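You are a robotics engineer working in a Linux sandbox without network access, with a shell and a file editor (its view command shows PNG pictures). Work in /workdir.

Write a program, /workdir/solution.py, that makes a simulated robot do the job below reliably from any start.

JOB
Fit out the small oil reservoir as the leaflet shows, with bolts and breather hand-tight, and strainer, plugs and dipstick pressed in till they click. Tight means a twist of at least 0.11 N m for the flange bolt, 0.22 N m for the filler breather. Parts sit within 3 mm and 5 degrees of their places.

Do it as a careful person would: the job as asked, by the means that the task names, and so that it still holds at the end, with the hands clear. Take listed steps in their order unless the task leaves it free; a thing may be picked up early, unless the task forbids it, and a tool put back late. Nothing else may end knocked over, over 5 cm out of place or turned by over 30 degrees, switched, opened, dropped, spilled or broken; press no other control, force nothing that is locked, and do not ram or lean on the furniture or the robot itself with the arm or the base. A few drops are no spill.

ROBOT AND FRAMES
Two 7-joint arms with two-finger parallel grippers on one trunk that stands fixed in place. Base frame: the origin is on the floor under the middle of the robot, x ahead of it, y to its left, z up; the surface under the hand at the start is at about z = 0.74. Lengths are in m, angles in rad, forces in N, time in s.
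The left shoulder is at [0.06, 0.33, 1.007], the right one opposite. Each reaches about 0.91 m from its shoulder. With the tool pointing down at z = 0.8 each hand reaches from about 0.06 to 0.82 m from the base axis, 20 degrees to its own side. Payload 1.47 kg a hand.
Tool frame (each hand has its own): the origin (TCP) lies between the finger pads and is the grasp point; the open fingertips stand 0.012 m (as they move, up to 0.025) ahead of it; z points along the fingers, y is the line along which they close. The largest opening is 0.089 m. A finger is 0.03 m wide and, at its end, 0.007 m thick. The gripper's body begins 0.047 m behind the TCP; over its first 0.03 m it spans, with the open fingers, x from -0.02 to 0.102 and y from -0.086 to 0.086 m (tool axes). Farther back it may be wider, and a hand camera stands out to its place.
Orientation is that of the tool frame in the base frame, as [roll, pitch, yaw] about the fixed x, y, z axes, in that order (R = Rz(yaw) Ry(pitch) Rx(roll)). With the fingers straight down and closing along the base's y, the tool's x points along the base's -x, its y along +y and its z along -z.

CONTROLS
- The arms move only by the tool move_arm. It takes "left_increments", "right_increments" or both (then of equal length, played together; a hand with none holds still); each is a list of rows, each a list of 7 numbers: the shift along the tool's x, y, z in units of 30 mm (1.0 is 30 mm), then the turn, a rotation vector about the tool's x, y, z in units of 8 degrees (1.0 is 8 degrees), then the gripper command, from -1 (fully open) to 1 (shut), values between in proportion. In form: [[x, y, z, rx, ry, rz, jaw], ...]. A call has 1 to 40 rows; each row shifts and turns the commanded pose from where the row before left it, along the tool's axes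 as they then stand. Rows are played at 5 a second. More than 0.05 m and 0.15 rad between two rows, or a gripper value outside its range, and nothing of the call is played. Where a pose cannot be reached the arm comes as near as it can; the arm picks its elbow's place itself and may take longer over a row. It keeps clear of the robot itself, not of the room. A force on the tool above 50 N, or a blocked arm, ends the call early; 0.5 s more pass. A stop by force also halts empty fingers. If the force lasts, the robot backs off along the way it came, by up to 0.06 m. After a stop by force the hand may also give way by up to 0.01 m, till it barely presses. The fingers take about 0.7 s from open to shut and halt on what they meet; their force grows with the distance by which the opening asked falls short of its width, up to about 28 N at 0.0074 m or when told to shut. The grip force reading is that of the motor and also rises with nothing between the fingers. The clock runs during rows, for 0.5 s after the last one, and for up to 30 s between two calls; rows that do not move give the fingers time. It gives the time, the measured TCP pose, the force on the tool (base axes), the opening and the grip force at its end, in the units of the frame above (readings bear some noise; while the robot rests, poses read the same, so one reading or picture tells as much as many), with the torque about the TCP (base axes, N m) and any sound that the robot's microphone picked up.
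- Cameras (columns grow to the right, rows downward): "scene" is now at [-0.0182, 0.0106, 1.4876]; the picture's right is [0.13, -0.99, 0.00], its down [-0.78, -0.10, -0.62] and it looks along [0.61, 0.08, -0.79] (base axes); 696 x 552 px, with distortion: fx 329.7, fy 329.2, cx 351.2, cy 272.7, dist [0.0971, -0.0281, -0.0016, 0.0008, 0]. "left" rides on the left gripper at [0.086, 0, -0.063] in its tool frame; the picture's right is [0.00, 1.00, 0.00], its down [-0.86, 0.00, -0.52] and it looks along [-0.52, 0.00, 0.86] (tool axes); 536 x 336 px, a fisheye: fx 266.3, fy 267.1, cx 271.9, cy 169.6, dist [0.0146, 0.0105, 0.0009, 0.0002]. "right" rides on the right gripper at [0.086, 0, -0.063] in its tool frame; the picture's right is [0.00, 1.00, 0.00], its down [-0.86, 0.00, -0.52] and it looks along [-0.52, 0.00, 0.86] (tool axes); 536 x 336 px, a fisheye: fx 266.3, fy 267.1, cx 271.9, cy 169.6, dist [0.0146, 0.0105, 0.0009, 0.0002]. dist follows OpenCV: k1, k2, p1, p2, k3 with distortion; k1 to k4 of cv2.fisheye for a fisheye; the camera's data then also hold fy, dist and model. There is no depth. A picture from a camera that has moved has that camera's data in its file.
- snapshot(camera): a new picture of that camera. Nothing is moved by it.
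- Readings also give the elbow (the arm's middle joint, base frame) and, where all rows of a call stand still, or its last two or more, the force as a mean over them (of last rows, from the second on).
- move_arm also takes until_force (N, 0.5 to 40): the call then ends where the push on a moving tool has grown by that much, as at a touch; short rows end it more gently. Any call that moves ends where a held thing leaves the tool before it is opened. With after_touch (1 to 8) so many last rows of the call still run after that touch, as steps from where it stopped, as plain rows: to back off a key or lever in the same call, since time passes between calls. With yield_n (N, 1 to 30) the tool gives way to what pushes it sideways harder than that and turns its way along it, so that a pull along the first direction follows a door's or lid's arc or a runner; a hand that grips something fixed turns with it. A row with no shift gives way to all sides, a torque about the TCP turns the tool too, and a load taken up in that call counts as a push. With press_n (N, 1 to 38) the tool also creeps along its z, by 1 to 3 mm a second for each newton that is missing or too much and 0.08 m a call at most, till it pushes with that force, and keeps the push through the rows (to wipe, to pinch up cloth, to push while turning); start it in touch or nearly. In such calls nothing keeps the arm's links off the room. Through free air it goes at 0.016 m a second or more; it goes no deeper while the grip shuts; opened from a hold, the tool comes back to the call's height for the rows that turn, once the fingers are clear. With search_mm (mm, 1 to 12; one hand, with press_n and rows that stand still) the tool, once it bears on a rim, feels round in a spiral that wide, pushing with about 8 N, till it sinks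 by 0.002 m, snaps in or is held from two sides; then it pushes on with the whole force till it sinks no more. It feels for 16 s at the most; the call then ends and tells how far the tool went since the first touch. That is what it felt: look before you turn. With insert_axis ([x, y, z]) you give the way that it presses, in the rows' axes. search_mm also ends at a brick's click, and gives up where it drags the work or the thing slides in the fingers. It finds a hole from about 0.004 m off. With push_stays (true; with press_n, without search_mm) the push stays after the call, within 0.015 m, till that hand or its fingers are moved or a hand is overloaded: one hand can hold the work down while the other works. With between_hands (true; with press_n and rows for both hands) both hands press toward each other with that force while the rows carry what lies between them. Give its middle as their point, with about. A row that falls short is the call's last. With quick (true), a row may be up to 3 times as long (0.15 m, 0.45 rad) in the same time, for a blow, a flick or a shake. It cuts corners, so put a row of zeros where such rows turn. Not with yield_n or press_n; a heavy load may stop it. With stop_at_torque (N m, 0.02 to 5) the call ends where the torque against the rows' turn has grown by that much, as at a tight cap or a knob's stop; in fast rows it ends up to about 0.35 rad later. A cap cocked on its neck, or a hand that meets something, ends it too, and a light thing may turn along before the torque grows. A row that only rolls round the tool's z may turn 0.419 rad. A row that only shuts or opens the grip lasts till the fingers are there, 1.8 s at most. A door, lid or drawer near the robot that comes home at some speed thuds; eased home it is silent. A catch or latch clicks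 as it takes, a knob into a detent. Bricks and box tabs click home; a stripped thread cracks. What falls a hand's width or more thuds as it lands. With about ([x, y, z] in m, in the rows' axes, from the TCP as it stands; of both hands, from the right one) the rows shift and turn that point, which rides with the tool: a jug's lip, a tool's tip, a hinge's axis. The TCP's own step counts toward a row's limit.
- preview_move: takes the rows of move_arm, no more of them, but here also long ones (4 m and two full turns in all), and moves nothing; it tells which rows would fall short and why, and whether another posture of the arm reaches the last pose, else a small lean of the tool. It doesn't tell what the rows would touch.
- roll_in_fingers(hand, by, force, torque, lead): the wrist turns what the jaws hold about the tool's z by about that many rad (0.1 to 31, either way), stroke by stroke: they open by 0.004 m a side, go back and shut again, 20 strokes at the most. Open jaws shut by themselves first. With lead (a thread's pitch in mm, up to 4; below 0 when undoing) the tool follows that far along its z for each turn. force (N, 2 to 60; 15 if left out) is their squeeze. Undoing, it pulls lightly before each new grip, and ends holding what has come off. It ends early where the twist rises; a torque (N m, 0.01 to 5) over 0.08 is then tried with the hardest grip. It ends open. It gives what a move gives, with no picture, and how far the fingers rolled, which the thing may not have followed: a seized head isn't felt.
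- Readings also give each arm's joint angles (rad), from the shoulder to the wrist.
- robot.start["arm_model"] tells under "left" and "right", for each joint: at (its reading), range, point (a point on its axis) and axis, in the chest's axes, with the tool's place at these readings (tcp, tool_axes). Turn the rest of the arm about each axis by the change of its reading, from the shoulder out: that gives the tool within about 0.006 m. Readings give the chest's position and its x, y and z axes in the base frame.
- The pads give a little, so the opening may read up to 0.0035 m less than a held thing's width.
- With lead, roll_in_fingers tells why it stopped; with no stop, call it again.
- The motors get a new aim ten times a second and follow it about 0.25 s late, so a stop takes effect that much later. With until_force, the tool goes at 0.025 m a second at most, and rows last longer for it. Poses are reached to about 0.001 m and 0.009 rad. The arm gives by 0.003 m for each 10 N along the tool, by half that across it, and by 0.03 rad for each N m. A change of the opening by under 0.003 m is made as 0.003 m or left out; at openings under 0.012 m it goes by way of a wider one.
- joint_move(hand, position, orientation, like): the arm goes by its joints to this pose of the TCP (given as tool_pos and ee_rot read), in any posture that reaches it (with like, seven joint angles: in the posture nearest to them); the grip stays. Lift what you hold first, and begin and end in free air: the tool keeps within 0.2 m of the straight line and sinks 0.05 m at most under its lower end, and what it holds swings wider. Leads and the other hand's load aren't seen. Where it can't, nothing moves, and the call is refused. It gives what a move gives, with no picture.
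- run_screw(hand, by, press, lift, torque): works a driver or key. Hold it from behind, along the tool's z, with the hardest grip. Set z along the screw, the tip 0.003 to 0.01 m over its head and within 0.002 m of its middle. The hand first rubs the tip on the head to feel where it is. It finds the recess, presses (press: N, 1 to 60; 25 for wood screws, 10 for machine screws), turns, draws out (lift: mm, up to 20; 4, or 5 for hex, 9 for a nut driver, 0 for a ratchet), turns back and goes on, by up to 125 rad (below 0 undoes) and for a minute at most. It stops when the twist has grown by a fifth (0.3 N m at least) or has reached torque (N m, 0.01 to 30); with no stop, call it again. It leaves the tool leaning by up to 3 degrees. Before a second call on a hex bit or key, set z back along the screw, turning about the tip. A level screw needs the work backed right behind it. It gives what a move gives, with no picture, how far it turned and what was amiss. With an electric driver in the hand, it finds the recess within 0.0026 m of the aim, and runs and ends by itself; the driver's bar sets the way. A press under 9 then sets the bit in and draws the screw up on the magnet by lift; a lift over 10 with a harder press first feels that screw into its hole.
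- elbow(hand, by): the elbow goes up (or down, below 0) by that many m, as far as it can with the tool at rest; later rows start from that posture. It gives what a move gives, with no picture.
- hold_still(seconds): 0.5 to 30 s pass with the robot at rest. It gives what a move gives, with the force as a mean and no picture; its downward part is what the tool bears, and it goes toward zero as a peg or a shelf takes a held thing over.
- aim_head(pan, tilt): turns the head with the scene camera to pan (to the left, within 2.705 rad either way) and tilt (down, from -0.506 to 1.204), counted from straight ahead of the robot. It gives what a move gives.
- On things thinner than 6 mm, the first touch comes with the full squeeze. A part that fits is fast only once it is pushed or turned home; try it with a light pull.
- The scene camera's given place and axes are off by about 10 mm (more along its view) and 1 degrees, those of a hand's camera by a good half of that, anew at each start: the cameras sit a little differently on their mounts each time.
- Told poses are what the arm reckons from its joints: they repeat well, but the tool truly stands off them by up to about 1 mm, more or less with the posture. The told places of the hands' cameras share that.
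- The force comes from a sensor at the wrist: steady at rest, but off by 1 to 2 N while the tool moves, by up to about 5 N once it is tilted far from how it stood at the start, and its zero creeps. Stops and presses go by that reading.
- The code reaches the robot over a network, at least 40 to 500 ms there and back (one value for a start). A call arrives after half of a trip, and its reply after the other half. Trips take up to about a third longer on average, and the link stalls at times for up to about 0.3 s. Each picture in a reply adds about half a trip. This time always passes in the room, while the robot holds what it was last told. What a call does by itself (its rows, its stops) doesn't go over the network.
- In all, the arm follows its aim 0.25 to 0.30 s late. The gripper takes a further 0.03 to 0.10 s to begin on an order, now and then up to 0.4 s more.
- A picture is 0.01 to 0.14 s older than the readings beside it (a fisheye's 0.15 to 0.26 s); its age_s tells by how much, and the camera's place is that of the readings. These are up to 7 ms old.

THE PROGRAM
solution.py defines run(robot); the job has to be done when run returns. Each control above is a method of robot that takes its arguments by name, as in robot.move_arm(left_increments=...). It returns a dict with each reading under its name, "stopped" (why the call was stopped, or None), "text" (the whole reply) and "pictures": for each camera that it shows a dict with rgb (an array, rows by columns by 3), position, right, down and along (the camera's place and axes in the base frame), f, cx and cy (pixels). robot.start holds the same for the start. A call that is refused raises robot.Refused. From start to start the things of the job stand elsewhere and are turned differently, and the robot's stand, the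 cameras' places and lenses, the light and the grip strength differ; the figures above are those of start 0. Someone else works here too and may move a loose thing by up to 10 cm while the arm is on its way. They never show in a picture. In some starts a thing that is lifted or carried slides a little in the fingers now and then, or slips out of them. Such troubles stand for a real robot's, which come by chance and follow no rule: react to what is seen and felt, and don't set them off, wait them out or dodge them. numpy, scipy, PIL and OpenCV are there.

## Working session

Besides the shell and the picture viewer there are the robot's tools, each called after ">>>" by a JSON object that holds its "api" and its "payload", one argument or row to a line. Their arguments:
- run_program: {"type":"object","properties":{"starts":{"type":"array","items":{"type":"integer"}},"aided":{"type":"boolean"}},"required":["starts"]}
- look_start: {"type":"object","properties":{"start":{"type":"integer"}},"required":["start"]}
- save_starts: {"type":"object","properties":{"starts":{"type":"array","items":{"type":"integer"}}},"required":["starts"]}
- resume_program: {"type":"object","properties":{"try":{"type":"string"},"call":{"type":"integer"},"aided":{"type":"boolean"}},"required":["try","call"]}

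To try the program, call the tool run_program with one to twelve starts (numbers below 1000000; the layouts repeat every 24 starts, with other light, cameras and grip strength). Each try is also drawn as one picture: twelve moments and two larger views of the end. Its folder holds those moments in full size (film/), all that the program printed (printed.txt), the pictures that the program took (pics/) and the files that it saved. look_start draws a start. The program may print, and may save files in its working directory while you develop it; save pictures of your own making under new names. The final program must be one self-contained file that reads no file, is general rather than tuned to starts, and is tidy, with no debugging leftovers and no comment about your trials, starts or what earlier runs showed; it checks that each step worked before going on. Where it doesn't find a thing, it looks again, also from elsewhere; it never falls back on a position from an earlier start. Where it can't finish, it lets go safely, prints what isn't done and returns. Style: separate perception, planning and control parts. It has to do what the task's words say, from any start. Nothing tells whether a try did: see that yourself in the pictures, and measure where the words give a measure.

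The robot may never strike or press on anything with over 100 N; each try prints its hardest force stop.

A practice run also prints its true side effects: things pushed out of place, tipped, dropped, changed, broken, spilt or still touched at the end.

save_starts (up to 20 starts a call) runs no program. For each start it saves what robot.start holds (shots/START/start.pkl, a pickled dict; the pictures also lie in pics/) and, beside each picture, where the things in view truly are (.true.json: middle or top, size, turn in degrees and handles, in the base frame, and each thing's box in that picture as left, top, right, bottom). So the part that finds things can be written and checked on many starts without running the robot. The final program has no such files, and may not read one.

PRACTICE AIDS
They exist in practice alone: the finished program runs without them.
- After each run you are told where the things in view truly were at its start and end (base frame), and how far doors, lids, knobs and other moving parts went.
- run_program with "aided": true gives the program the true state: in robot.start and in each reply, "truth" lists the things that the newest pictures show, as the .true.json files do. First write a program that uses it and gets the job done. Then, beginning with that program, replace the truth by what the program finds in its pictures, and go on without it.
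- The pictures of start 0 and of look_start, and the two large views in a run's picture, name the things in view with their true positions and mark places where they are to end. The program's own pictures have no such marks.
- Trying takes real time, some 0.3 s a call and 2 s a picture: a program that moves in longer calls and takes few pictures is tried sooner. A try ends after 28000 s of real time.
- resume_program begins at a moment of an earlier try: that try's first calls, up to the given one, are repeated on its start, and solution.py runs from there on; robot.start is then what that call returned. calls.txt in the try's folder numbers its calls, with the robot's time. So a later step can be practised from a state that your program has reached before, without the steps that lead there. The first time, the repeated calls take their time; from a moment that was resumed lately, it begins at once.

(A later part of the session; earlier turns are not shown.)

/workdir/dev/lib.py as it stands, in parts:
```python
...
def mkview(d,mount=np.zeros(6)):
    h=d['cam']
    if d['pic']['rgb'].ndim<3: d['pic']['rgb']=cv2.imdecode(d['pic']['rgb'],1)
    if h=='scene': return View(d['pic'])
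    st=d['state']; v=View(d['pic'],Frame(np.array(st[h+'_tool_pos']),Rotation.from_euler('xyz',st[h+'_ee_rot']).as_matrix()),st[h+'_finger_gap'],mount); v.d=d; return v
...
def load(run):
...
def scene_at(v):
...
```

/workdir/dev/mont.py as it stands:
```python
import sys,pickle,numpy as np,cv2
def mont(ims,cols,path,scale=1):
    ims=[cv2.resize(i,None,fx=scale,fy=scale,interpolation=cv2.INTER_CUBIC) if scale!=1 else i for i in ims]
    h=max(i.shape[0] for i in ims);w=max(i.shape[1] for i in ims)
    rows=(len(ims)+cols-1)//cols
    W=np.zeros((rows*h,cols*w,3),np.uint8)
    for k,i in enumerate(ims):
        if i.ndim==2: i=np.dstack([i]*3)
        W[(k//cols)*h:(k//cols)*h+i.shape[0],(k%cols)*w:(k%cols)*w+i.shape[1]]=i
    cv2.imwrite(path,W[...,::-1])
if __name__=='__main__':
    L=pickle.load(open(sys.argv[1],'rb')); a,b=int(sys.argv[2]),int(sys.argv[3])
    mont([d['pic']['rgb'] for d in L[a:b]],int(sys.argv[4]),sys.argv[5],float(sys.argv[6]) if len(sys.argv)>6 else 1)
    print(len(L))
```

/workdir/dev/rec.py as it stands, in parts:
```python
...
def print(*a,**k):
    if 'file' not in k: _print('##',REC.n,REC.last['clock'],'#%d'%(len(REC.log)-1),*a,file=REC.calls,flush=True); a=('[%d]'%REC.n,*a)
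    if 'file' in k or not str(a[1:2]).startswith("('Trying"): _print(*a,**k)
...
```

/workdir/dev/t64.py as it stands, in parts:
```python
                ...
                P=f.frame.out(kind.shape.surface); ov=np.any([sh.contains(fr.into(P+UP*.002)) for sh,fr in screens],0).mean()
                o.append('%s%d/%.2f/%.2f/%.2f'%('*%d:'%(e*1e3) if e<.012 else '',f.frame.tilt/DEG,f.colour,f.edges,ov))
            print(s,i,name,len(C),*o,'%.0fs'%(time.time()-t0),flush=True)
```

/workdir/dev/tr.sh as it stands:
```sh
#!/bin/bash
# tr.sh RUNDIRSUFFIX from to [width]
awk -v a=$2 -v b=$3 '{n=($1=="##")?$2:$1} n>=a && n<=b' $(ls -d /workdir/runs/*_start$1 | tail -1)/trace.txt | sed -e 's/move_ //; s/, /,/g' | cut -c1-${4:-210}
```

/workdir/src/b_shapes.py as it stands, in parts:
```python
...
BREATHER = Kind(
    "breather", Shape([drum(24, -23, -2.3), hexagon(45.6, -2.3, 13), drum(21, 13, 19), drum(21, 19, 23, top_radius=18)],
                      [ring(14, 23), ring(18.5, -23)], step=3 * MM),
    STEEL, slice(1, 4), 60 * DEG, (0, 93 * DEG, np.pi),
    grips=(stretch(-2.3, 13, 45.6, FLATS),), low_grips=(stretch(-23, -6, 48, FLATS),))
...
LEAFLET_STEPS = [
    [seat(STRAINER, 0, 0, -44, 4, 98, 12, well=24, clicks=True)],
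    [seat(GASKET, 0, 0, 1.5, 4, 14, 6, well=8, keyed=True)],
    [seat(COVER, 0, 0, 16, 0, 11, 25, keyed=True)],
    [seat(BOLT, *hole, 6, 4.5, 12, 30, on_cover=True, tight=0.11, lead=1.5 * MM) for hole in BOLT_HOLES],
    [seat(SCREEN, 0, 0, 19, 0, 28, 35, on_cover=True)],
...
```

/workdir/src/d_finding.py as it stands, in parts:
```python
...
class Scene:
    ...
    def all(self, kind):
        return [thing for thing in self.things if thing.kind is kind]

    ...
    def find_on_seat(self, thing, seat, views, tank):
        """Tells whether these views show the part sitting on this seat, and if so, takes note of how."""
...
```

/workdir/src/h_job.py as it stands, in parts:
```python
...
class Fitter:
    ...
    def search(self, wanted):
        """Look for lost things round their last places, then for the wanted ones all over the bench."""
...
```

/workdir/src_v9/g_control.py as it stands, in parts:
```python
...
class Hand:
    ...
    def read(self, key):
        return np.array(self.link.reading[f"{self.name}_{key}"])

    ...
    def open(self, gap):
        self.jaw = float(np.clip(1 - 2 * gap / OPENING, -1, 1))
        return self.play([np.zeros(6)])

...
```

>>> {"api": "run_program", "payload": {
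  "starts": [326,329],
  "aided": true
}}

```text
start 326: the program ran to its end; ended at 3198 s after 1231 calls; force stops 0; side effects: none; picture: runs/045_start326/film.png
truly, at the start (base frame, m): cork gasket middle [0.553, 0.233, 0.755], turned -95.0 degrees; cover plate middle [0.337, 0.291, 0.753], turned 36.0 degrees; filler screen middle [0.555, -0.303, 0.758], turned -75.0 degrees; suction strainer middle [0.373, 0.484, 0.761], turned -115.0 degrees; flange bolt middle [0.336, -0.079, 0.752], turned 102.0 degrees; flange bolt middle [0.349, -0.468, 0.752], turned 117.0 degrees; flange bolt middle [0.333, -0.156, 0.752], turned 104.0 degrees; filler breather middle [0.558, -0.375, 0.763], turned -61.0 degrees; red port plug middle [0.556, -0.243, 0.752], turned 165.0 degrees; blue port plug middle [0.288, -0.066, 0.752], turned -131.0 degrees; dipstick middle [0.487, -0.225, 0.808], turned -92.0 degrees; dipstick stand middle [0.487, -0.225, 0.79], turned -92.0 degrees; gasket rest middle [0.553, 0.233, 0.747], turned -95.0 degrees; bolt holder middle [0.35, -0.305, 0.751], turned -90.0 degrees; leaflet middle [0.781, 0.313, 0.873], turned -78.0 degrees
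truly, at the end (base frame, m): cork gasket middle [0.47, -0.01, 0.877], turned -90.0 degrees; cover plate middle [0.47, -0.01, 0.892], turned 90.0 degrees; flange bolt middle [0.521, 0.037, 0.882], turned 147.0 degrees; flange bolt middle [0.419, 0.037, 0.882], turned 43.0 degrees; flange bolt middle [0.521, -0.057, 0.882], turned -61.0 degrees; flange bolt middle [0.419, -0.057, 0.882], turned 101.0 degrees; filler breather middle [0.47, -0.01, 0.916], turned -21.0 degrees; red port plug middle [0.426, -0.114, 0.887], turned -125.0 degrees; blue port plug middle [0.514, -0.114, 0.886], turned -146.0 degrees; dipstick middle [0.47, 0.094, 0.854], turned -58.0 degrees; bolt holder middle [0.35, -0.305, 0.751], turned -90.0 degrees
[194] dropped bolt [-62.0, -60.0, 38.0]
[194] Trying again: dropped.
[215] top bolt ([-62.0, -60.0, 19.0], 0) true [([-61.0, -61.0, 19.0], 0)]
[235] dropped bolt [34.0, -89.0, 38.0]
[235] Trying again: dropped.
[248] top bolt ([20.0, -92.0, 5.0], 100) true [([20.0, -92.0, 5.0], 101), ([-61.0, -61.0, 19.0], 0)]
[269] dropped bolt [-59.0, 36.0, 41.0]
[269] Trying again: dropped.
[290] top bolt ([-58.0, 34.0, 18.0], 0) true [([-58.0, 35.0, 19.0], 0), ([20.0, -92.0, 5.0], 101), ([-61.0, -61.0, 19.0], 0)]
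[311] dropped bolt [30.0, -75.0, 51.0]
[311] Trying again: dropped.
[324] top bolt ([8.0, -75.0, 4.0], 101) true [([9.0, -75.0, 5.0], 102), ([-58.0, 35.0, 19.0], 0), ([20.0, -94.0, 5.0], 102), ([-61.0, -61.0, 19.0], 0)]
[341] Trying again: the fingers did not shut on the bolt as they should.
[354] top bolt ([9.0, -82.0, 5.0], 97) true [([10.0, -82.0, 4.0], 93), ([-58.0, 35.0, 19.0], 0), ([20.0, -95.0, 5.0], 101), ([-61.0, -61.0, 19.0], 0)]
[595] Trying again: the bolt is not where it was.
[608] top bolt ([-25.0, -83.0, 5.0], 103) true [([-25.0, -83.0, 5.0], 102), ([-51.0, 47.0, 6.0], 0), ([52.0, -47.0, 6.0], 0), ([-50.0, -47.0, 6.0], 0)]
[625] Trying again: the fingers did not shut on the bolt as they should.
[638] top bolt False true [([-5.0, -80.0, 3.0], 61), ([-51.0, 47.0, 6.0], 0), ([52.0, -47.0, 6.0], 0), ([-50.0, -47.0, 6.0], 0)]
[686] top bolt ([-7.0, -82.0, 2.0], 64) true [([-5.0, -80.0, 3.0], 61), ([-51.0, 47.0, 6.0], 0), ([52.0, -47.0, 6.0], 0), ([-50.0, -47.0, 6.0], 0)]
[728] Trying again: the right arm did not get there: it fell short.
[821] dropped screen [27.0, -94.0, 58.0]
[821] Trying again: dropped.
[833] top screen False true []
[999] dropped blue plug [-38.0, -87.0, 50.0]
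[999] Trying again: dropped.
[1011] top blue plug ([24.0, -85.0, 7.0], 56) true [([25.0, -85.0, 7.0], 61)]
[1029] dropped red plug [-29.0, -117.0, 39.0]
[1029] Trying again: dropped.
[1050] top red plug False true []
[1231] All parts are fitted.
[1231] cpu 615 pictures 228

start 329: the program ran to its end; ended at 2035 s after 860 calls; force stops 0; side effects: none; picture: runs/045_start329/film.png
truly, at the start (base frame, m): cork gasket middle [0.715, 0.21, 0.755], turned -90.0 degrees; cover plate middle [0.542, 0.186, 0.753], turned -66.0 degrees; filler screen middle [0.471, -0.232, 0.758], turned -79.0 degrees; suction strainer middle [0.647, 0.334, 0.761], turned 112.0 degrees; flange bolt middle [0.716, -0.527, 0.752], turned 180.0 degrees; flange bolt middle [0.634, -0.403, 0.752], turned 111.0 degrees; flange bolt middle [0.51, -0.484, 0.752], turned 166.0 degrees; flange bolt middle [0.548, -0.008, 0.752], turned 48.0 degrees; filler breather middle [0.921, -0.19, 0.763], turned 121.0 degrees; red port plug middle [0.659, -0.48, 0.752], turned -179.0 degrees; blue port plug middle [0.783, -0.334, 0.752], turned -137.0 degrees; dipstick middle [0.641, -0.207, 0.808], turned -120.0 degrees; bolt holder middle [0.55, -0.355, 0.751], turned -90.0 degrees; dipstick stand middle [0.641, -0.207, 0.79], turned -120.0 degrees
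truly, at the end (base frame, m): cork gasket middle [0.67, -0.06, 0.877], turned -90.0 degrees; cover plate middle [0.67, -0.06, 0.892], turned -90.0 degrees; filler screen middle [0.471, -0.232, 0.758], turned -79.0 degrees; flange bolt middle [0.721, -0.013, 0.882], turned -115.0 degrees; flange bolt middle [0.709, -0.073, 0.895], turned -99.0 degrees; flange bolt middle [0.719, -0.109, 0.891], turned -39.0 degrees; flange bolt middle [0.619, -0.107, 0.882], turned 53.0 degrees; filler breather middle [0.921, -0.19, 0.763], turned 121.0 degrees; red port plug middle [0.659, -0.48, 0.752], turned -179.0 degrees; blue port plug middle [0.783, -0.334, 0.752], turned -137.0 degrees; dipstick middle [0.64, -0.207, 0.808], turned -121.0 degrees
[263] dropped bolt [-56.0, -39.0, 40.0]
[263] Trying again: dropped.
[283] top bolt ([-56.0, -38.0, 18.0], 0) true [([-56.0, -39.0, 19.0], 0)]
[290] Trying again: the bolt is not where it was.
[349] Trying again: the bolt is not where it was.
[389] dropped bolt [39.0, -12.0, 57.0]
[389] Trying again: dropped.
[401] top bolt ([39.0, -13.0, 18.0], 0) true [([39.0, -13.0, 19.0], 0), ([-56.0, -39.0, 19.0], 0)]
[442] dropped bolt [50.0, -57.0, 50.0]
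[442] Trying again: dropped.
[462] top bolt False true [([39.0, -13.0, 19.0], 0), ([-56.0, -39.0, 19.0], 0)]
[700] dropped bolt [47.0, -56.0, 51.0]
[700] Trying again: dropped.
[712] Trying again: neither hand can turn the bolt.
[720] Trying again: neither hand can turn the bolt.
[728] Trying again: neither hand can turn the bolt.
[736] Trying again: neither hand can turn the bolt.
[744] Trying again: neither hand can turn the bolt.
[752] Trying again: neither hand can turn the bolt.
[760] Trying again: neither hand can turn the bolt.
[768] Trying again: neither hand can turn the bolt.
[776] Trying again: neither hand can turn the bolt.
[784] Trying again: neither hand can turn the bolt.
[792] Trying again: neither hand can turn the bolt.
[800] Trying again: neither hand can turn the bolt.
[808] Trying again: neither hand can turn the bolt.
[816] Trying again: neither hand can turn the bolt.
[824] Trying again: neither hand can turn the bolt.
[832] Trying again: neither hand can turn the bolt.
[840] Trying again: neither hand can turn the bolt.
[848] Trying again: neither hand can turn the bolt.
[856] Trying again: neither hand can turn the bolt.
[860] Giving up: too many tries have failed.
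[860] Not fitted: bolt, bolt, screen, breather, blue plug, red plug, dipstick.
[860] cpu 518 pictures 150
```

```bash
cd /workdir && grep '^##' runs/045_start329/trace.txt | awk '$2>=263 && $2<=720' | grep -v stroke | cut -c1-170; grep '^##' runs/045_start326/trace.txt | awk '$2>=324 && $2<=760' | grep -v stroke | cut -c1-170; dev/tr.sh 326 722 730
```

```text
## 263 581.5 #56 dropped bolt [-56.0, -39.0, 40.0]
## 263 581.5 #56 Trying again: dropped.
## 271 598.4 #57 on seat bolt 0.699 0.199 [-1.3, -1.1, 6.2] err [3.4, -9.3, -6.7] tilt 0/0
## 275 609.3 #59 on seat bolt 0.868 0.296 [-1.0, 1.8, 1.8] err [3.7, -6.4, -11.0] tilt 0/0
## 283 623.5 #62 top bolt ([-56.0, -38.0, 18.0], 0) true [([-56.0, -39.0, 19.0], 0)]
## 290 656.2 #64 measured bolt 0.712 0.228
## 290 656.2 #64 Trying again: the bolt is not where it was.
## 309 710.1 #69 measured bolt 0.801 0.522
## 309 710.1 #69 rake [100.9, -0.1, 0.2] [48.4, 39.0, 0.0] err [-0.6, 0.6, 0.4] tilt 0/0
## 329 775.6 #74 measured bolt 0.835 0.476
## 329 775.6 #74 rake [89.9, -0.2, -0.0] [-59.3, -33.7, 0.0] err [-0.3, 0.4, 0.4] tilt 0/0
## 349 840.3 #79 measured bolt 0.467 0.279
## 349 840.3 #79 Trying again: the bolt is not where it was.
## 368 893.0 #84 measured bolt 0.722 0.423
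## 376 920.5 #87 plan bolt right 52.0 2.187 False True 1.116 err [-0.4, -0.5, -0.1] tilt 62/61
## 385 945.5 #89 gripped [-3.9, 0.1, 31.3] -10.199
## 389 955.7 #89 dropped bolt [39.0, -12.0, 57.0]
## 389 955.7 #89 Trying again: dropped.
## 401 986.0 #92 top bolt ([39.0, -13.0, 18.0], 0) true [([39.0, -13.0, 19.0], 0), ([-56.0, -39.0, 19.0], 0)]
## 407 1015.9 #94 measured bolt 0.776 0.392
## 407 1015.9 #94 plan bolt right -5.0 1.695 False False 1.111 err [-0.2, 0.4, -0.2] tilt 66/62
## 415 1049.7 #96 gripped [-19.2, -0.0, 25.4] 60.569
## 430 1084.7 #98 measured bolt 0.808 0.457
## 430 1084.7 #98 plan bolt right 5.0 0.684 False True 0.668 err [-0.2, 0.0, 0.9] tilt 0/0
## 438 1109.4 #100 gripped [0.9, 0.0, 29.5] 5.0
## 442 1117.5 #100 dropped bolt [50.0, -57.0, 50.0]
## 442 1117.5 #100 Trying again: dropped.
## 450 1133.2 #101 on seat bolt 0.799 0.185 [-0.9, 1.2, 5.6] err [10.4, -32.8, -7.2] tilt 0/0
## 454 1145.1 #103 on seat bolt 0.813 0.156 [-1.3, -1.0, 6.7] err [10.0, -35.1, -6.1] tilt 0/0
## 462 1163.2 #106 top bolt False true [([39.0, -13.0, 19.0], 0), ([-56.0, -39.0, 19.0], 0)]
## 477 1224.9 #111 measured bolt 0.975 0.587
## 477 1224.9 #111 plan bolt right 0.0 0.386 False True 0.312 err [0.0, 0.3, 0.2] tilt 0/0
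## 485 1242.2 #113 gripped [0.1, -0.0, 28.1] 0.0
## 489 1247.5 #114 in hand bolt [-0.16, -0.25, 0.8] [-0.0, 0.23, 0.15] 0.392 err [-0.0, 0.5, -0.4] tilt 0/0
## 489 1247.5 #114 seat [0.01, -0.56, 0.0] -0.01 -0.009
## 491 1250.9 #114 touch [0.1, -0.0, 4.4]
## 491 1250.9 #114 put [0.1, -0.0, 4.4]
## 497 1257.5 #115 on seat bolt 0.981 0.583 [0.0, -1.0, 4.2] err [-0.2, -0.2, -0.6] tilt 0/0
## 540 1358.8 #118 measured bolt 0.735 0.42
## 540 1358.8 #118 plan bolt right 15.0 1.462 True True 1.649 err [0.3, -0.2, 0.2] tilt 102/102
## 548 1393.6 #120 gripped [17.0, 0.0, 25.9] 117.322
## 557 1411.3 #122 offered [0.01, -0.45, -0.41] 0.559 err [-0.0, -0.6, -0.1] tilt 72/72
## 569 1441.3 #123 in hand bolt [-0.05, -0.01, -0.33] [0.23, -0.02, -0.86] 0.459 err [-0.8, 0.0, 0.1] tilt 0/1
## 569 1441.3 #123 seat [-0.46, 0.25, 0.0] -0.006 -0.006
## 571 1444.8 #123 touch [0.4, 0.5, 4.8]
## 571 1444.8 #123 put [0.4, 0.5, 4.8]
## 577 1451.4 #124 on seat bolt 0.981 0.714 [-1.1, 1.0, 1.6] err [-1.2, 0.2, -3.4] tilt 0/0
## 688 1627.8 #127 measured bolt 0.647 0.39
## 688 1627.8 #127 plan bolt right 5.0 0.711 False True 0.668 err [0.1, 0.9, -0.4] tilt 0/0
## 696 1656.9 #129 gripped [1.3, -0.0, 29.7] 5.0
## 700 1667.3 #129 dropped bolt [47.0, -56.0, 51.0]
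## 700 1667.3 #129 Trying again: dropped.
## 708 1682.4 #130 on seat bolt 0.908 0.323 [0.7, 0.2, 6.2] err [2.0, 2.1, -2.6] tilt 0/87
## 712 1685.7 #131 on seat bolt 0.928 0.319 [0.2, 1.1, 3.7] err [1.6, 3.0, -5.2] tilt 0/87
## 712 1685.7 #131 Trying again: neither hand can turn the bolt.
## 720 1704.5 #132 on seat bolt 0.914 0.321 [1.0, 1.1, 5.8] err [2.3, 3.0, -3.0] tilt 0/87
## 720 1704.5 #132 Trying again: neither hand can turn the bolt.
## 324 852.5 #71 top bolt ([8.0, -75.0, 4.0], 101) true [([9.0, -75.0, 5.0], 102), ([-58.0, 35.0, 19.0], 0), ([20.0, -94.0, 5.0], 102), ([-61.0, -61.0, 19.0], 0)]
## 330 882.9 #73 measured bolt 0.943 0.454
## 330 882.9 #73 plan bolt left 3.472 1.304 False False shift err [-0.0, -0.3, 0.5] tilt 103/102
## 341 923.4 #74 Trying again: the fingers did not shut on the bolt as they should.
## 354 955.5 #77 top bolt ([9.0, -82.0, 5.0], 97) true [([10.0, -82.0, 4.0], 93), ([-58.0, 35.0, 19.0], 0), ([20.0, -95.0, 5.0], 101), ([-61.0, -61.0, 19.0], 0)]
## 360 985.1 #79 measured bolt 0.927 0.501
## 360 985.1 #79 plan bolt left -1.306 1.337 False False shift err [0.2, 0.4, -0.0] tilt 101/101
## 373 1031.9 #81 gripped [-1.5, 0.6, 20.4] 99.358
## 384 1054.8 #83 measured bolt 0.608 0.443
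## 384 1054.8 #83 plan bolt left 0.0 0.96 True True 0.675 err [0.4, -0.6, 0.1] tilt 102/101
## 391 1093.5 #85 gripped [17.8, 0.0, 22.7] 101.835
## 401 1113.6 #87 offered [-0.47, 0.81, 0.7] 0.519 err [-0.2, 0.1, 0.8] tilt 55/56
## 412 1139.7 #88 in hand bolt [-0.11, 0.16, -0.42] [-0.0, -0.2, -1.1] 0.427 err [-1.3, -0.7, 0.2] tilt 0/0
## 412 1139.7 #88 seat [-0.28, 0.78, 0.0] -0.008 -0.008
## 414 1143.8 #88 touch [0.7, -0.8, 5.2]
## 414 1143.8 #88 put [0.7, -0.8, 5.2]
## 420 1151.7 #89 on seat bolt 0.952 0.643 [-0.9, -1.2, 2.3] err [-1.7, -1.4, -2.5] tilt 0/0
## 468 1266.1 #92 measured bolt 0.884 0.617
## 468 1266.1 #92 plan bolt right 0.0 0.378 False True 0.304 err [-0.0, 0.1, 0.1] tilt 0/0
## 475 1281.5 #94 gripped [-0.2, -0.0, 28.1] 0.0
## 479 1287.6 #95 in hand bolt [0.17, -0.06, 0.51] [-0.0, 0.38, 0.79] 0.479 err [0.0, 0.4, -0.7] tilt 0/0
## 479 1287.6 #95 seat [0.5, -0.29, 0.0] -0.007 -0.008
## 481 1291.7 #95 touch [-0.5, -0.5, 4.3]
## 481 1291.7 #95 put [-0.5, -0.5, 4.3]
## 490 1308.9 #96 on seat bolt 0.961 0.629 [-0.1, -1.0, 4.1] err [-0.4, -0.4, -0.7] tilt 0/0
## 534 1421.1 #99 measured bolt 0.961 0.612
## 534 1421.1 #99 plan bolt right 0.0 0.379 False True 0.3 err [0.1, -0.8, 0.2] tilt 0/0
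## 546 1448.2 #101 gripped [-0.5, 0.0, 28.4] 0.0
## 550 1454.4 #102 in hand bolt [0.13, 0.23, 0.85] [0.01, 0.12, -0.56] 0.457 err [-0.6, -0.6, -0.4] tilt 0/1
## 550 1454.4 #102 seat [-0.23, -0.68, 0.0] -0.007 -0.008
## 552 1458.5 #102 touch [-0.4, -0.0, 4.2]
## 552 1458.5 #102 put [-0.4, -0.0, 4.2]
## 558 1466.3 #103 on seat bolt 0.963 0.656 [-1.1, -1.0, 3.3] err [-0.7, -0.8, -1.5] tilt 0/0
## 595 1562.3 #106 measured bolt 0.647 0.222
## 595 1562.3 #106 Trying again: the bolt is not where it was.
## 608 1602.5 #109 top bolt ([-25.0, -83.0, 5.0], 103) true [([-25.0, -83.0, 5.0], 102), ([-51.0, 47.0, 6.0], 0), ([52.0, -47.0, 6.0], 0), ([-50.0, -47.0, 6.0], 0)]
## 614 1632.3 #111 measured bolt 0.93 0.503
## 614 1632.3 #111 plan bolt left 15.0 3.098 True True 0.678 err [0.0, -0.5, 0.3] tilt 104/102
## 625 1679.6 #112 Trying again: the fingers did not shut on the bolt as they should.
## 638 1712.1 #115 top bolt False true [([-5.0, -80.0, 3.0], 61), ([-51.0, 47.0, 6.0], 0), ([52.0, -47.0, 6.0], 0), ([-50.0, -47.0, 6.0], 0)]
## 686 1837.5 #129 top bolt ([-7.0, -82.0, 2.0], 64) true [([-5.0, -80.0, 3.0], 61), ([-51.0, 47.0, 6.0], 0), ([52.0, -47.0, 6.0], 0), ([-50.0, -47.0, 6.0], 0)]
## 692 1866.9 #131 measured bolt 0.98 0.434
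## 692 1866.9 #131 plan bolt right -0.707 0.62 False False shift err [-1.1, 0.1, -0.5] tilt 57/61
## 705 1907.8 #133 gripped [-0.5, 2.0, 20.7] -52.849
## 717 1932.7 #135 measured bolt 0.757 0.436
## 717 1932.7 #135 plan bolt right 45.0 2.367 False True 1.831 err [-0.2, -0.5, -0.1] tilt 63/61
## 725 1965.2 #137 gripped [-3.0, -0.0, 30.4] -17.877
## 728 1974.8 #137 Trying again: the right arm did not get there: it fell short.
## 745 2013.7 #139 measured bolt 0.782 0.48
## 745 2013.7 #139 plan bolt right 0.0 0.379 False True 0.304 err [0.0, -0.3, 1.1] tilt 0/0
## 754 2037.1 #141 gripped [-0.5, -0.0, 28.8] 0.0
## 759 2047.8 #142 in hand bolt [-0.1, 0.5, 1.4] [-0.0, 0.29, 0.05] 0.481 err [-0.2, -0.7, -0.6] tilt 0/1
## 759 2047.8 #142 seat [-0.62, -0.01, 0.0] -0.008 -0.008
722 1962.6 r 21 {'until_force': 4} [0.4494,-0.3358,0.7723] [3.138,-0.785,0.248] F [0.5,-1.3,0.8] T [0.1,0.12,0.14] g 0.0365 q [-2.3,-1.0,2.1,2.8,-0.7,-1.4,0.7]  PART bolt [0.47,-0.33,0.749] [-1.3,-0.7,31.6] til
723 1963.8 r 2  [0.4508,-0.3347,0.7724] [3.136,-0.785,0.257] F [0.4,-1.6,0.6] T [0.12,0.09,0.16] g 0.0365 q [-2.3,-1.0,2.1,2.8,-0.7,-1.4,0.7]  PART bolt [0.47,-0.33,0.749] [-2.6,0.2,30.5] tilt 61
724 1965.2 r 1  [0.4509,-0.3347,0.7725] [3.138,-0.785,0.257] F [0.3,-1.6,0.5] T [0.13,0.06,0.15] g 0.0187 q [-2.3,-1.0,2.1,2.8,-0.7,-1.4,0.7]  PART bolt [0.47,-0.33,0.749] [-2.7,0.2,30.5] tilt 60
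725 snapshot right #137 gripped
## 725 1965.2 #137 gripped [-3.0,-0.0,30.4] -17.877
726 1967.9 r 7  [0.4511,-0.3351,0.8127] [3.138,-0.785,0.257] F [0.9,-1.4,-0.1] T [0.1,0.12,0.15] g 0.0187 q [-2.2,-0.9,1.9,2.8,-0.8,-1.4,0.7]  PART bolt [0.47,-0.33,0.789] [-2.9,-0.2,30.6] tilt 60
727 1969.2 r 2  [0.451,-0.3349,0.8154] [3.138,-0.785,0.257] F [0.3,-1.2,-0.1] T [0.09,0.04,0.12] g 0.0187 q [-2.2,-0.9,1.9,2.8,-0.9,-1.4,0.7]  PART bolt [0.47,-0.33,0.792] [-2.7,-0.0,30.4] tilt 60
728 1974.8 r 27  [0.4267,-0.0125,0.9673] [3.14,0.191,0.829] F [0.5,-1.0,-0.2] T [0.12,0.06,-0.05] g 0.0187 q [-2.3,-0.9,2.7,0.8,-2.9,-1.7,2.9] {'right hand out of reach,approached as far as the arm can': 'row 2
## 728 1974.8 #137 Trying again: the right arm did not get there: it fell short.
729 1977.9 r 26  [0.4423,-0.1467,0.9435] [-3.138,0.237,-0.207] F [0.1,-0.7,-0.1] T [0.09,-0.01,-0.05] g 0.0187 q [-2.1,-0.9,1.8,1.5,-2.2,-1.7,3.1] {'right hand out of reach,approached as far as the arm can': 'r
730 1981.7 r 14  [0.4798,-0.4164,0.8039] [-3.14,0.312,-0.527] F [0.3,-0.7,-0.1] T [0.07,0.03,-0.04] g 0.0187 q [-2.8,-1.2,2.0,1.5,-2.1,-1.5,2.7]  PART bolt [0.469,-0.41,0.776] [-3.4,-0.1,30.4] tilt 3
```

```bash
cd /workdir && cat runs/*/trace.txt | grep '^##' | grep 'on seat' | python3 -c "
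import sys,re,collections
import numpy as np
D=collections.defaultdict(list)
for l in sys.stdin:
    m=re.search(r'on seat (.*?) ([\d.]+) ([\d.]+) \[(.*?)\] err \[(.*?)\] tilt \d+/(\d+)',l)
    if m:
        e=np.array(eval(m[5])); D[m[1],bool(np.hypot(*e[:2])<3.2 and int(m[6])<10)].append(float(m[3]))
for k,v in sorted(D.items()): print(k,len(v),np.round(sorted(v)[:8],2),np.round(np.percentile(v,[50,100]),2))
"; cat dev/show.py | head -30; sed -n 1,60p dev/lib.py | cut -c1-220
```

```text
('bolt', False) 28 [0.14 0.16 0.18 0.19 0.2  0.2  0.22 0.3 ] [0.32 0.36]
('bolt', True) 180 [0.45 0.48 0.5  0.51 0.51 0.54 0.54 0.54] [0.65 0.72]
('breather', True) 40 [0.31 0.32 0.35 0.35 0.35 0.36 0.37 0.37] [0.41 0.55]
('cover', False) 2 [0.28 0.29] [0.28 0.29]
('cover', True) 50 [0.51 0.51 0.51 0.52 0.53 0.53 0.53 0.53] [0.57 0.71]
('dipstick', True) 1 [0.7] [0.7 0.7]
('gasket', True) 50 [0.66 0.66 0.67 0.67 0.69 0.7  0.7  0.7 ] [0.72 0.76]
('red plug', False) 1 [0.42] [0.42 0.42]
('screen', True) 41 [0.67 0.67 0.68 0.68 0.68 0.68 0.68 0.68] [0.72 0.8 ]
# show.py START i j k ... : pictures with the believed things drawn in
exec(open('/workdir/dev/lib.py').read())
run=sorted(glob.glob(f'/workdir/runs/*_start{sys.argv[1]}'))[-1]; L=pickle.load(open(run+'/log.pkl','rb')); ims=[]
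for i in map(int,sys.argv[2:]):
    d=L[i]; v=mkview(d,d.get('mount',np.zeros(6)))
    im=cv2.resize(v.rgb,None,fx=1.6,fy=1.6,interpolation=cv2.INTER_CUBIC)
    for n,at,ax,known in d.get('things',[]):
        if np.linalg.norm(at-v.camera.at)<.4:
            for u in trace(v,KN[n].shape,Frame(at,ax)).pixels[::2]: cv2.circle(im,tuple(np.round((u+.5)*1.6-.5).astype(int)),0,(0,255,0) if known else (255,0,0),-1)
    cv2.putText(im,str(i),(5,20),0,.7,(255,255,0),2); ims.append(im)
    print(i,d['cam'],[(n,np.round(at,3).tolist(),round(Frame(at,ax).tilt/DEG),k) for n,at,ax,k in d.get('things',[]) if n=='bolt' and at[2]<.8],[(t['centre'],t.get('tilt')) for t in d['truth'] or [] if 'flange bolt' in t['name'] and t['centre'][2]<.8])
if len(ims)%2: ims.append(ims[0]*0)
cv2.imwrite('/workdir/tmp/a.png',np.vstack([np.hstack(ims[i:i+2]) for i in range(0,len(ims),2)])[...,::-1])
import sys,glob,pickle,time,json
sys.path.insert(0,'/workdir/dev')
from mont import mont
for _f in sorted(glob.glob('/workdir/src/*.py')): exec(compile(open(_f).read(),_f,'exec'))
np.set_printoptions(precision=4,suppress=True,linewidth=200)
def mkview(d,mount=np.zeros(6)):
    h=d['cam']
    if d['pic']['rgb'].ndim<3: d['pic']['rgb']=cv2.imdecode(d['pic']['rgb'],1)
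    if h=='scene': return View(d['pic'])
    st=d['state']; v=View(d['pic'],Frame(np.array(st[h+'_tool_pos']),Rotation.from_euler('xyz',st[h+'_ee_rot']).as_matrix()),st[h+'_finger_gap'],mount); v.d=d; return v
def draw(v,items,scale=3,box=None,centre=None):
    im=cv2.resize(v.rgb,None,fx=scale,fy=scale,interpolation=cv2.INTER_CUBIC); allp=[]
    for shape,frame in items:
        for u in trace(v,shape,frame).pixels: cv2.circle(im,tuple(np.round(((u+.5)*scale-.5)*16).astype(int)),12,(0,255,0),-1,cv2.LINE_AA,4)
    if box is not None:
        c=v.project(items[0][1].at if centre is None else centre)*scale; im=cv2.getRectSubPix(im,(int(box*scale),int(box*scale)),tuple(map(float,c)))
    return im
NAMES={'suction strainer':'strainer','cork gasket':'gasket','cover plate':'cover','flange bolt':'bolt','filler screen':'screen','filler breather':'breather','blue port plug':'blue plug','red port plug':'red plug','dipsti
def true_frame(t):
    n=NAMES[t['name']]; R=about_z((t['yaw']+(90 if n in('gasket','cover') else 0))*DEG)
    if t.get('tilt'): R=R@turn([0,t['tilt']*DEG,0])
    return Frame(np.array(t['centre'],float),R)
def load(run):
    L=pickle.load(open(run+'/log.pkl','rb'))
    V=[]
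    for d in L:
        v=mkview(d,L[0][d['cam']][0] if d['cam']!='scene' else np.zeros(6)); v.d=d; v.tag=d['tag']; v.cam=d['cam']; V.append(v)
    tanks={h:Frame(L[0][h][1],about_z(L[0][h][2])) for h in('left','right')}
    for h in tanks:
        bt=bench_tint([v for v in V if v.cam==h and v.tag=='tank'],tanks[h])
        for v in V:
            if v.cam==h: v.bench_tint=bt
    return V,tanks
def closes(run):
    V,tanks=load(run); G={}
    for v in V:
        if v.tag.startswith('close'): G.setdefault(v.tag,[]).append(v)
    for tag,vs in G.items():
        w=tag.split(); n=' '.join(w[1:-2]); c=np.array(list(map(float,w[-2:])))
        T=[t for t in vs[-1].d['truth'] if NAMES.get(t['name'])==n]
        if not T: continue
        t=min(T,key=lambda t:np.linalg.norm(t['centre'][:2]-c))
        if np.linalg.norm(t['centre'][:2]-c)<.01: yield n,t,vs,tanks[vs[0].cam]
RUNS=sorted(glob.glob('/workdir/runs/016_*'))
KINDS={'strainer':STRAINER,'gasket':GASKET,'cover':COVER,'bolt':BOLT,'screen':SCREEN,'breather':BREATHER,'blue plug':BLUE_PLUG,'red plug':RED_PLUG,'dipstick':DIPSTICK,'stand':STAND,'holder':HOLDER,'rest':REST,'leaflet':L
SHAPES={k:v.shape for k,v in KINDS.items()}
def layout(s):
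    """a Scene filled from the truth of a saved start"""
    st=pickle.load(open(f'/workdir/shots/{s}/start.pkl','rb')); T={}
    for f in glob.glob(f'/workdir/shots/{s}/pics/*.true.json'):
        for t in json.load(open(f))['things']: T[t['name'],tuple(t['centre'])]=t
    for r in RUNS:
        if int(r.split('start')[1])%24==s:
            L=pickle.load(open(r+'/log.pkl','rb')); T={}
            for d in L[:14]:
                for t in d['truth']: T[t['name'],tuple(np.round(t['centre'],2)) if 'bolt' in t['name'] else 0]=t
    T=list(T.values()); rough=find_tank(View(st['pictures']['scene']),.74)[0].at
    h=[np.array(t['centre'])+[.12,.295,.125] for t in T if t['name']=='bolt holder'][0]
    at=h if np.linalg.norm(h-rough)<.03 else np.r_[np.round((rough[0]-.02)/.05)*.05+.02,np.round((rough[1]+.01)/.05)*.05-.01,.876]
    sc=Scene(Frame(at))
```

```bash
cd /workdir && cat runs/0[2-4]*/trace.txt | grep '^##' | grep 'measured' | python3 -c "
import sys,re,collections
import numpy as np
D=collections.defaultdict(list)
for l in sys.stdin:
    m=re.search(r'measured (.*?) ([\d.]+) ([\d.]+)',l)
    if m: D[m[1]].append((float(m[2]),float(m[3])))
for k,v in sorted(D.items()): v=np.array(v); print(k,len(v),'col',np.round(np.percentile(v[:,0],[0,5,15,50]),2),'edge',np.round(np.percentile(v[:,1],[0,5,15,50,100]),2))
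"; cat runs/*/trace.txt | grep '^##' | grep 'on seat breather' | awk '{print $8,$9}' | sort -k2 | head -8 | tr '\n' ';'; python3 dev/show.py 329 63 64 104 105 | cut -c1-50
```

```text
blue plug 51 col [0.9  0.93 0.96 0.97] edge [0.46 0.48 0.58 0.64 0.7 ]
bolt 280 col [0.   0.5  0.68 0.8 ] edge [0.02 0.33 0.41 0.48 0.64]
breather 58 col [0.54 0.72 0.83 0.9 ] edge [0.2  0.22 0.34 0.41 0.61]
cover 55 col [0.71 0.74 0.75 0.78] edge [0.52 0.58 0.6  0.64 0.68]
dipstick 55 col [0.12 0.47 0.74 0.95] edge [0.19 0.46 0.51 0.66 0.73]
gasket 50 col [0.86 0.88 0.9  0.92] edge [0.49 0.51 0.51 0.54 0.58]
red plug 45 col [0.04 0.82 0.86 0.92] edge [0.09 0.52 0.63 0.65 0.7 ]
screen 48 col [0.68 0.8  0.86 0.94] edge [0.53 0.57 0.58 0.61 0.74]
strainer 95 col [0.14 0.71 0.79 0.85] edge [0.13 0.31 0.41 0.45 0.59]
0.976 0.306;0.978 0.32;0.979 0.35;0.964 0.353;0.971 0.354;0.959 0.356;0.966 0.369;0.966 0.37;63 right [('bolt', [0.716, -0.527, 0.751], 0, True
64 right [('bolt', [0.716, -0.527, 0.751], 0, True
104 right [('bolt', [0.51, -0.485, 0.751], 0, True
105 right [('bolt', [0.51, -0.485, 0.751], 0, True
```

View /workdir/tmp/a.png

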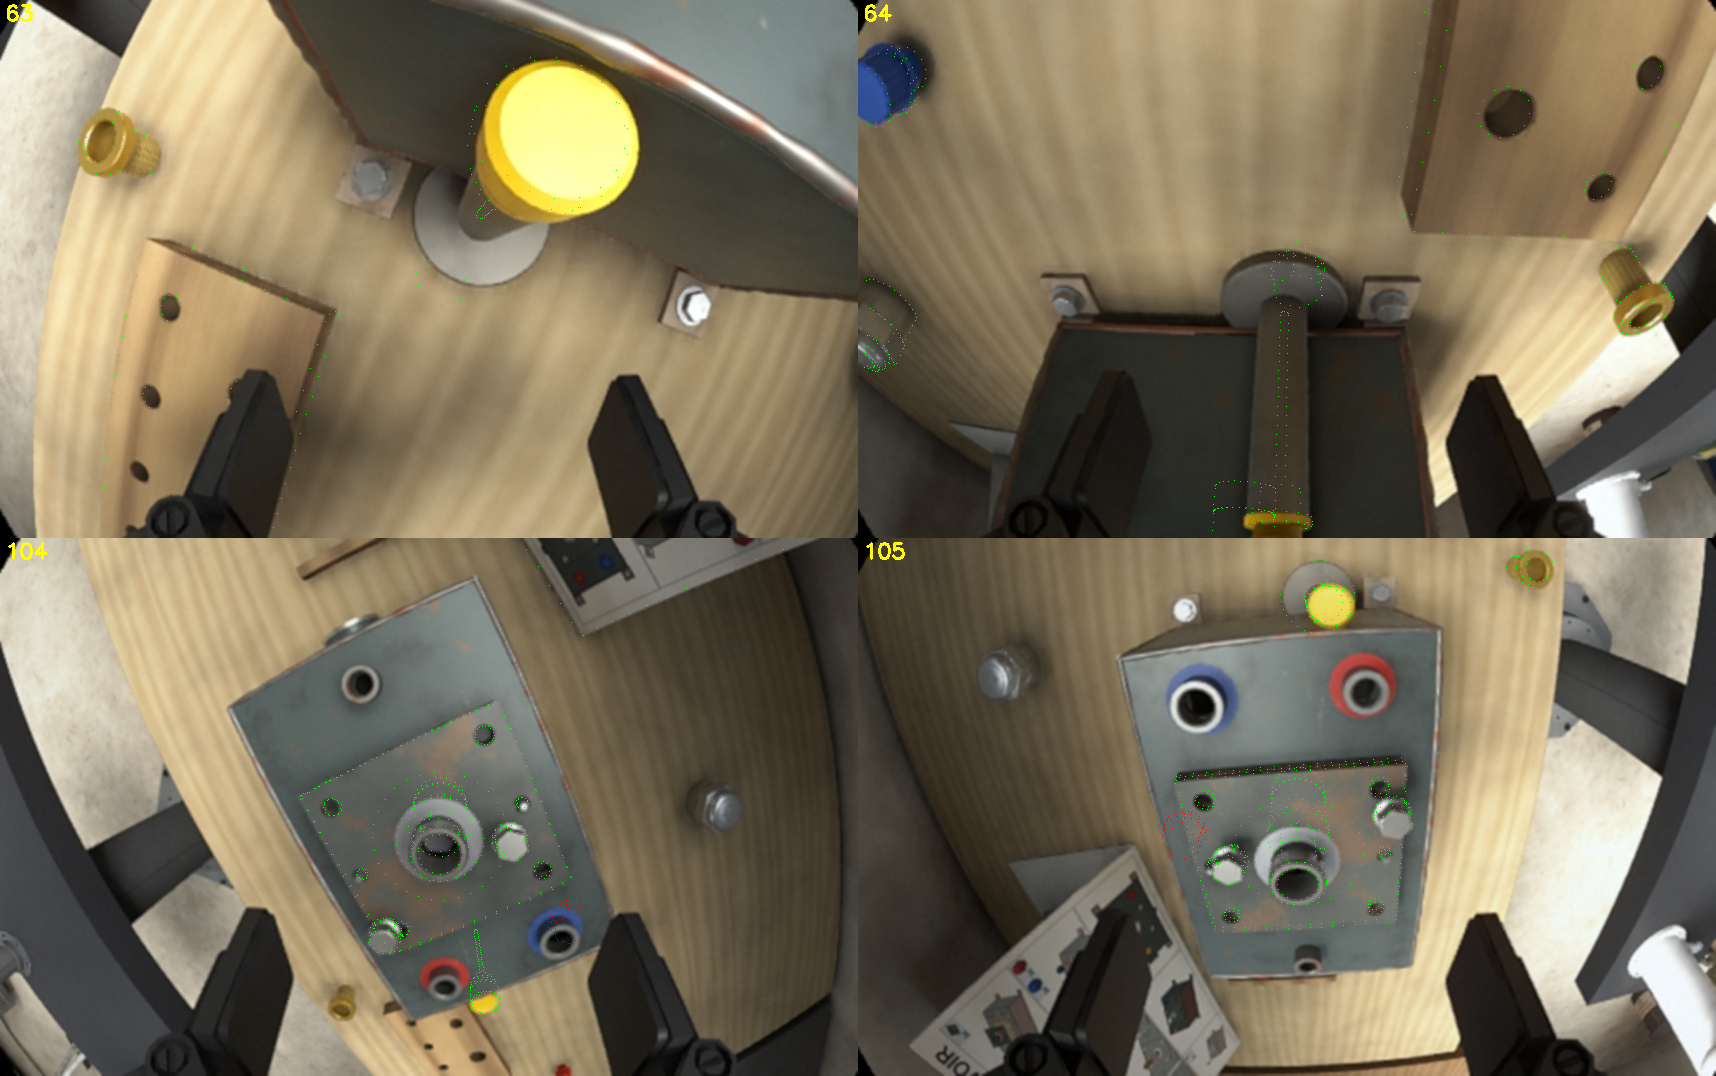

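```bash
cd /workdir && grep -n "def scene_at" -A14 dev/lib.py | cut -c1-200; ls runs/*/log.pkl | wc -l; cat > dev/t65.py <<'EOF'
# on-seat scores of the breather when it is absent / present
exec(open('dev/lib.py').read()); cv2.setNumThreads(1)
import re
OUT=[]
def note(*a,truth=None): OUT.append(a)
for run in sorted(glob.glob('runs/*/log.pkl'))[-45:]:
    tr=open(run.replace('log.pkl','trace.txt')).read()
    a=re.findall(r'#(\d+) on seat screen',tr); b=re.findall(r'#(\d+) on seat breather',tr)
    if not a or not b: continue
    L=pickle.load(open(run,'rb')); o=[]
    for i in (int(a[-1]),int(b[-1])):
        d=L[i]
        if 'things' not in d: continue
        v=mkview(d,d['mount']); v.bench_tint=d['bench_tint']; sc=scene_at(v); th=sc.all(BREATHER)[0]
        sc.find_on_seat(th,LEAFLET_STEPS[5][0],[v],sc.tank); o.append('%.2f/%.2f'%OUT[-1][2:4])
    print(run[5:-8],*o,flush=True)
EOF
OMP_NUM_THREADS=1 timeout 500 python3 dev/t65.py | tr '\n' ';'
```

```text
71:def scene_at(v):
72-    sc=Scene(Frame(v.d['tank'][0],about_z(v.d['tank'][1]))); used=[]
73-    seats=[s for st in LEAFLET_STEPS for s in st]
74-    for n,at,ax,known in v.d['things']:
75-        t=[x for x in sc.all(KN[n]) if x.frame is None][0]; t.frame=Frame(at,ax); t.known=known
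76-        for s in seats:
77-            if known and s.kind is t.kind and np.linalg.norm(sc.tank.out(s.home)-at)<.006: t.seat=s; t.done=True
78-    if 'rest' in v.d and v.d['rest']: sc.rest=[(REST.shape,Frame(*v.d['rest']))]
79-    return sc
80-def truth_near(v,name,at):
81-    T=[t for t in v.d['truth'] if NAMES.get(t['name'])==name]
82-    return min(T,key=lambda t:np.linalg.norm(t['centre']-at)) if T else None
83-def note(*a,**k): pass
89
025_start139 0.59/0.15 0.98/0.41;025_start140 0.62/0.15 0.98/0.35;025_start141 0.47/0.15 0.96/0.41;025_start143 0.45/0.16 0.92/0.48;026_start144 0.66/0.15 0.98/0.52;026_start146 0.65/0.15 0.97/0.37;026_start148 0.72/0.17 0.96/0.35;026_start149 0.60/0.16 0.95/0.40;026_start150 0.54/0.15 0.94/0.40;026_start151 0.63/0.15 0.97/0.42;026_start152 0.65/0.15 0.96/0.38;027_start132 0.68/0.17 0.97/0.46;027_start145 0.55/0.13 0.96/0.41;027_start147 0.49/0.14 0.96/0.39;027_start153 0.56/0.14 0.97/0.42;027_start155 0.51/0.18 0.96/0.50;027_start156 0.70/0.15 0.98/0.32;027_start161 0.53/0.16 0.96/0.54;028_start159 0.66/0.14 0.96/0.36;028_start160 0.55/0.16 0.95/0.54;028_start165 0.47/0.14 0.96/0.39;028_start169 0.59/0.15 0.97/0.37;028_start172 0.67/0.17 0.97/0.45;028_start176 0.65/0.16 0.97/0.35;028_start185 0.47/0.15 0.94/0.42;030_start311 0.51/0.16 0.95/0.55;034_start313 0.52/0.15 0.96/0.40;034_start318 0.53/0.17 0.98/0.43;034_start319 0.50/0.13 0.98/0.53;034_start320 0.59/0.14 0.97/0.43;036_start330 0.60/0.16 0.97/0.41;036_start331 0.59/0.16 0.97/0.39;045_start326 0.67/0.15 0.96/0.39;
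```

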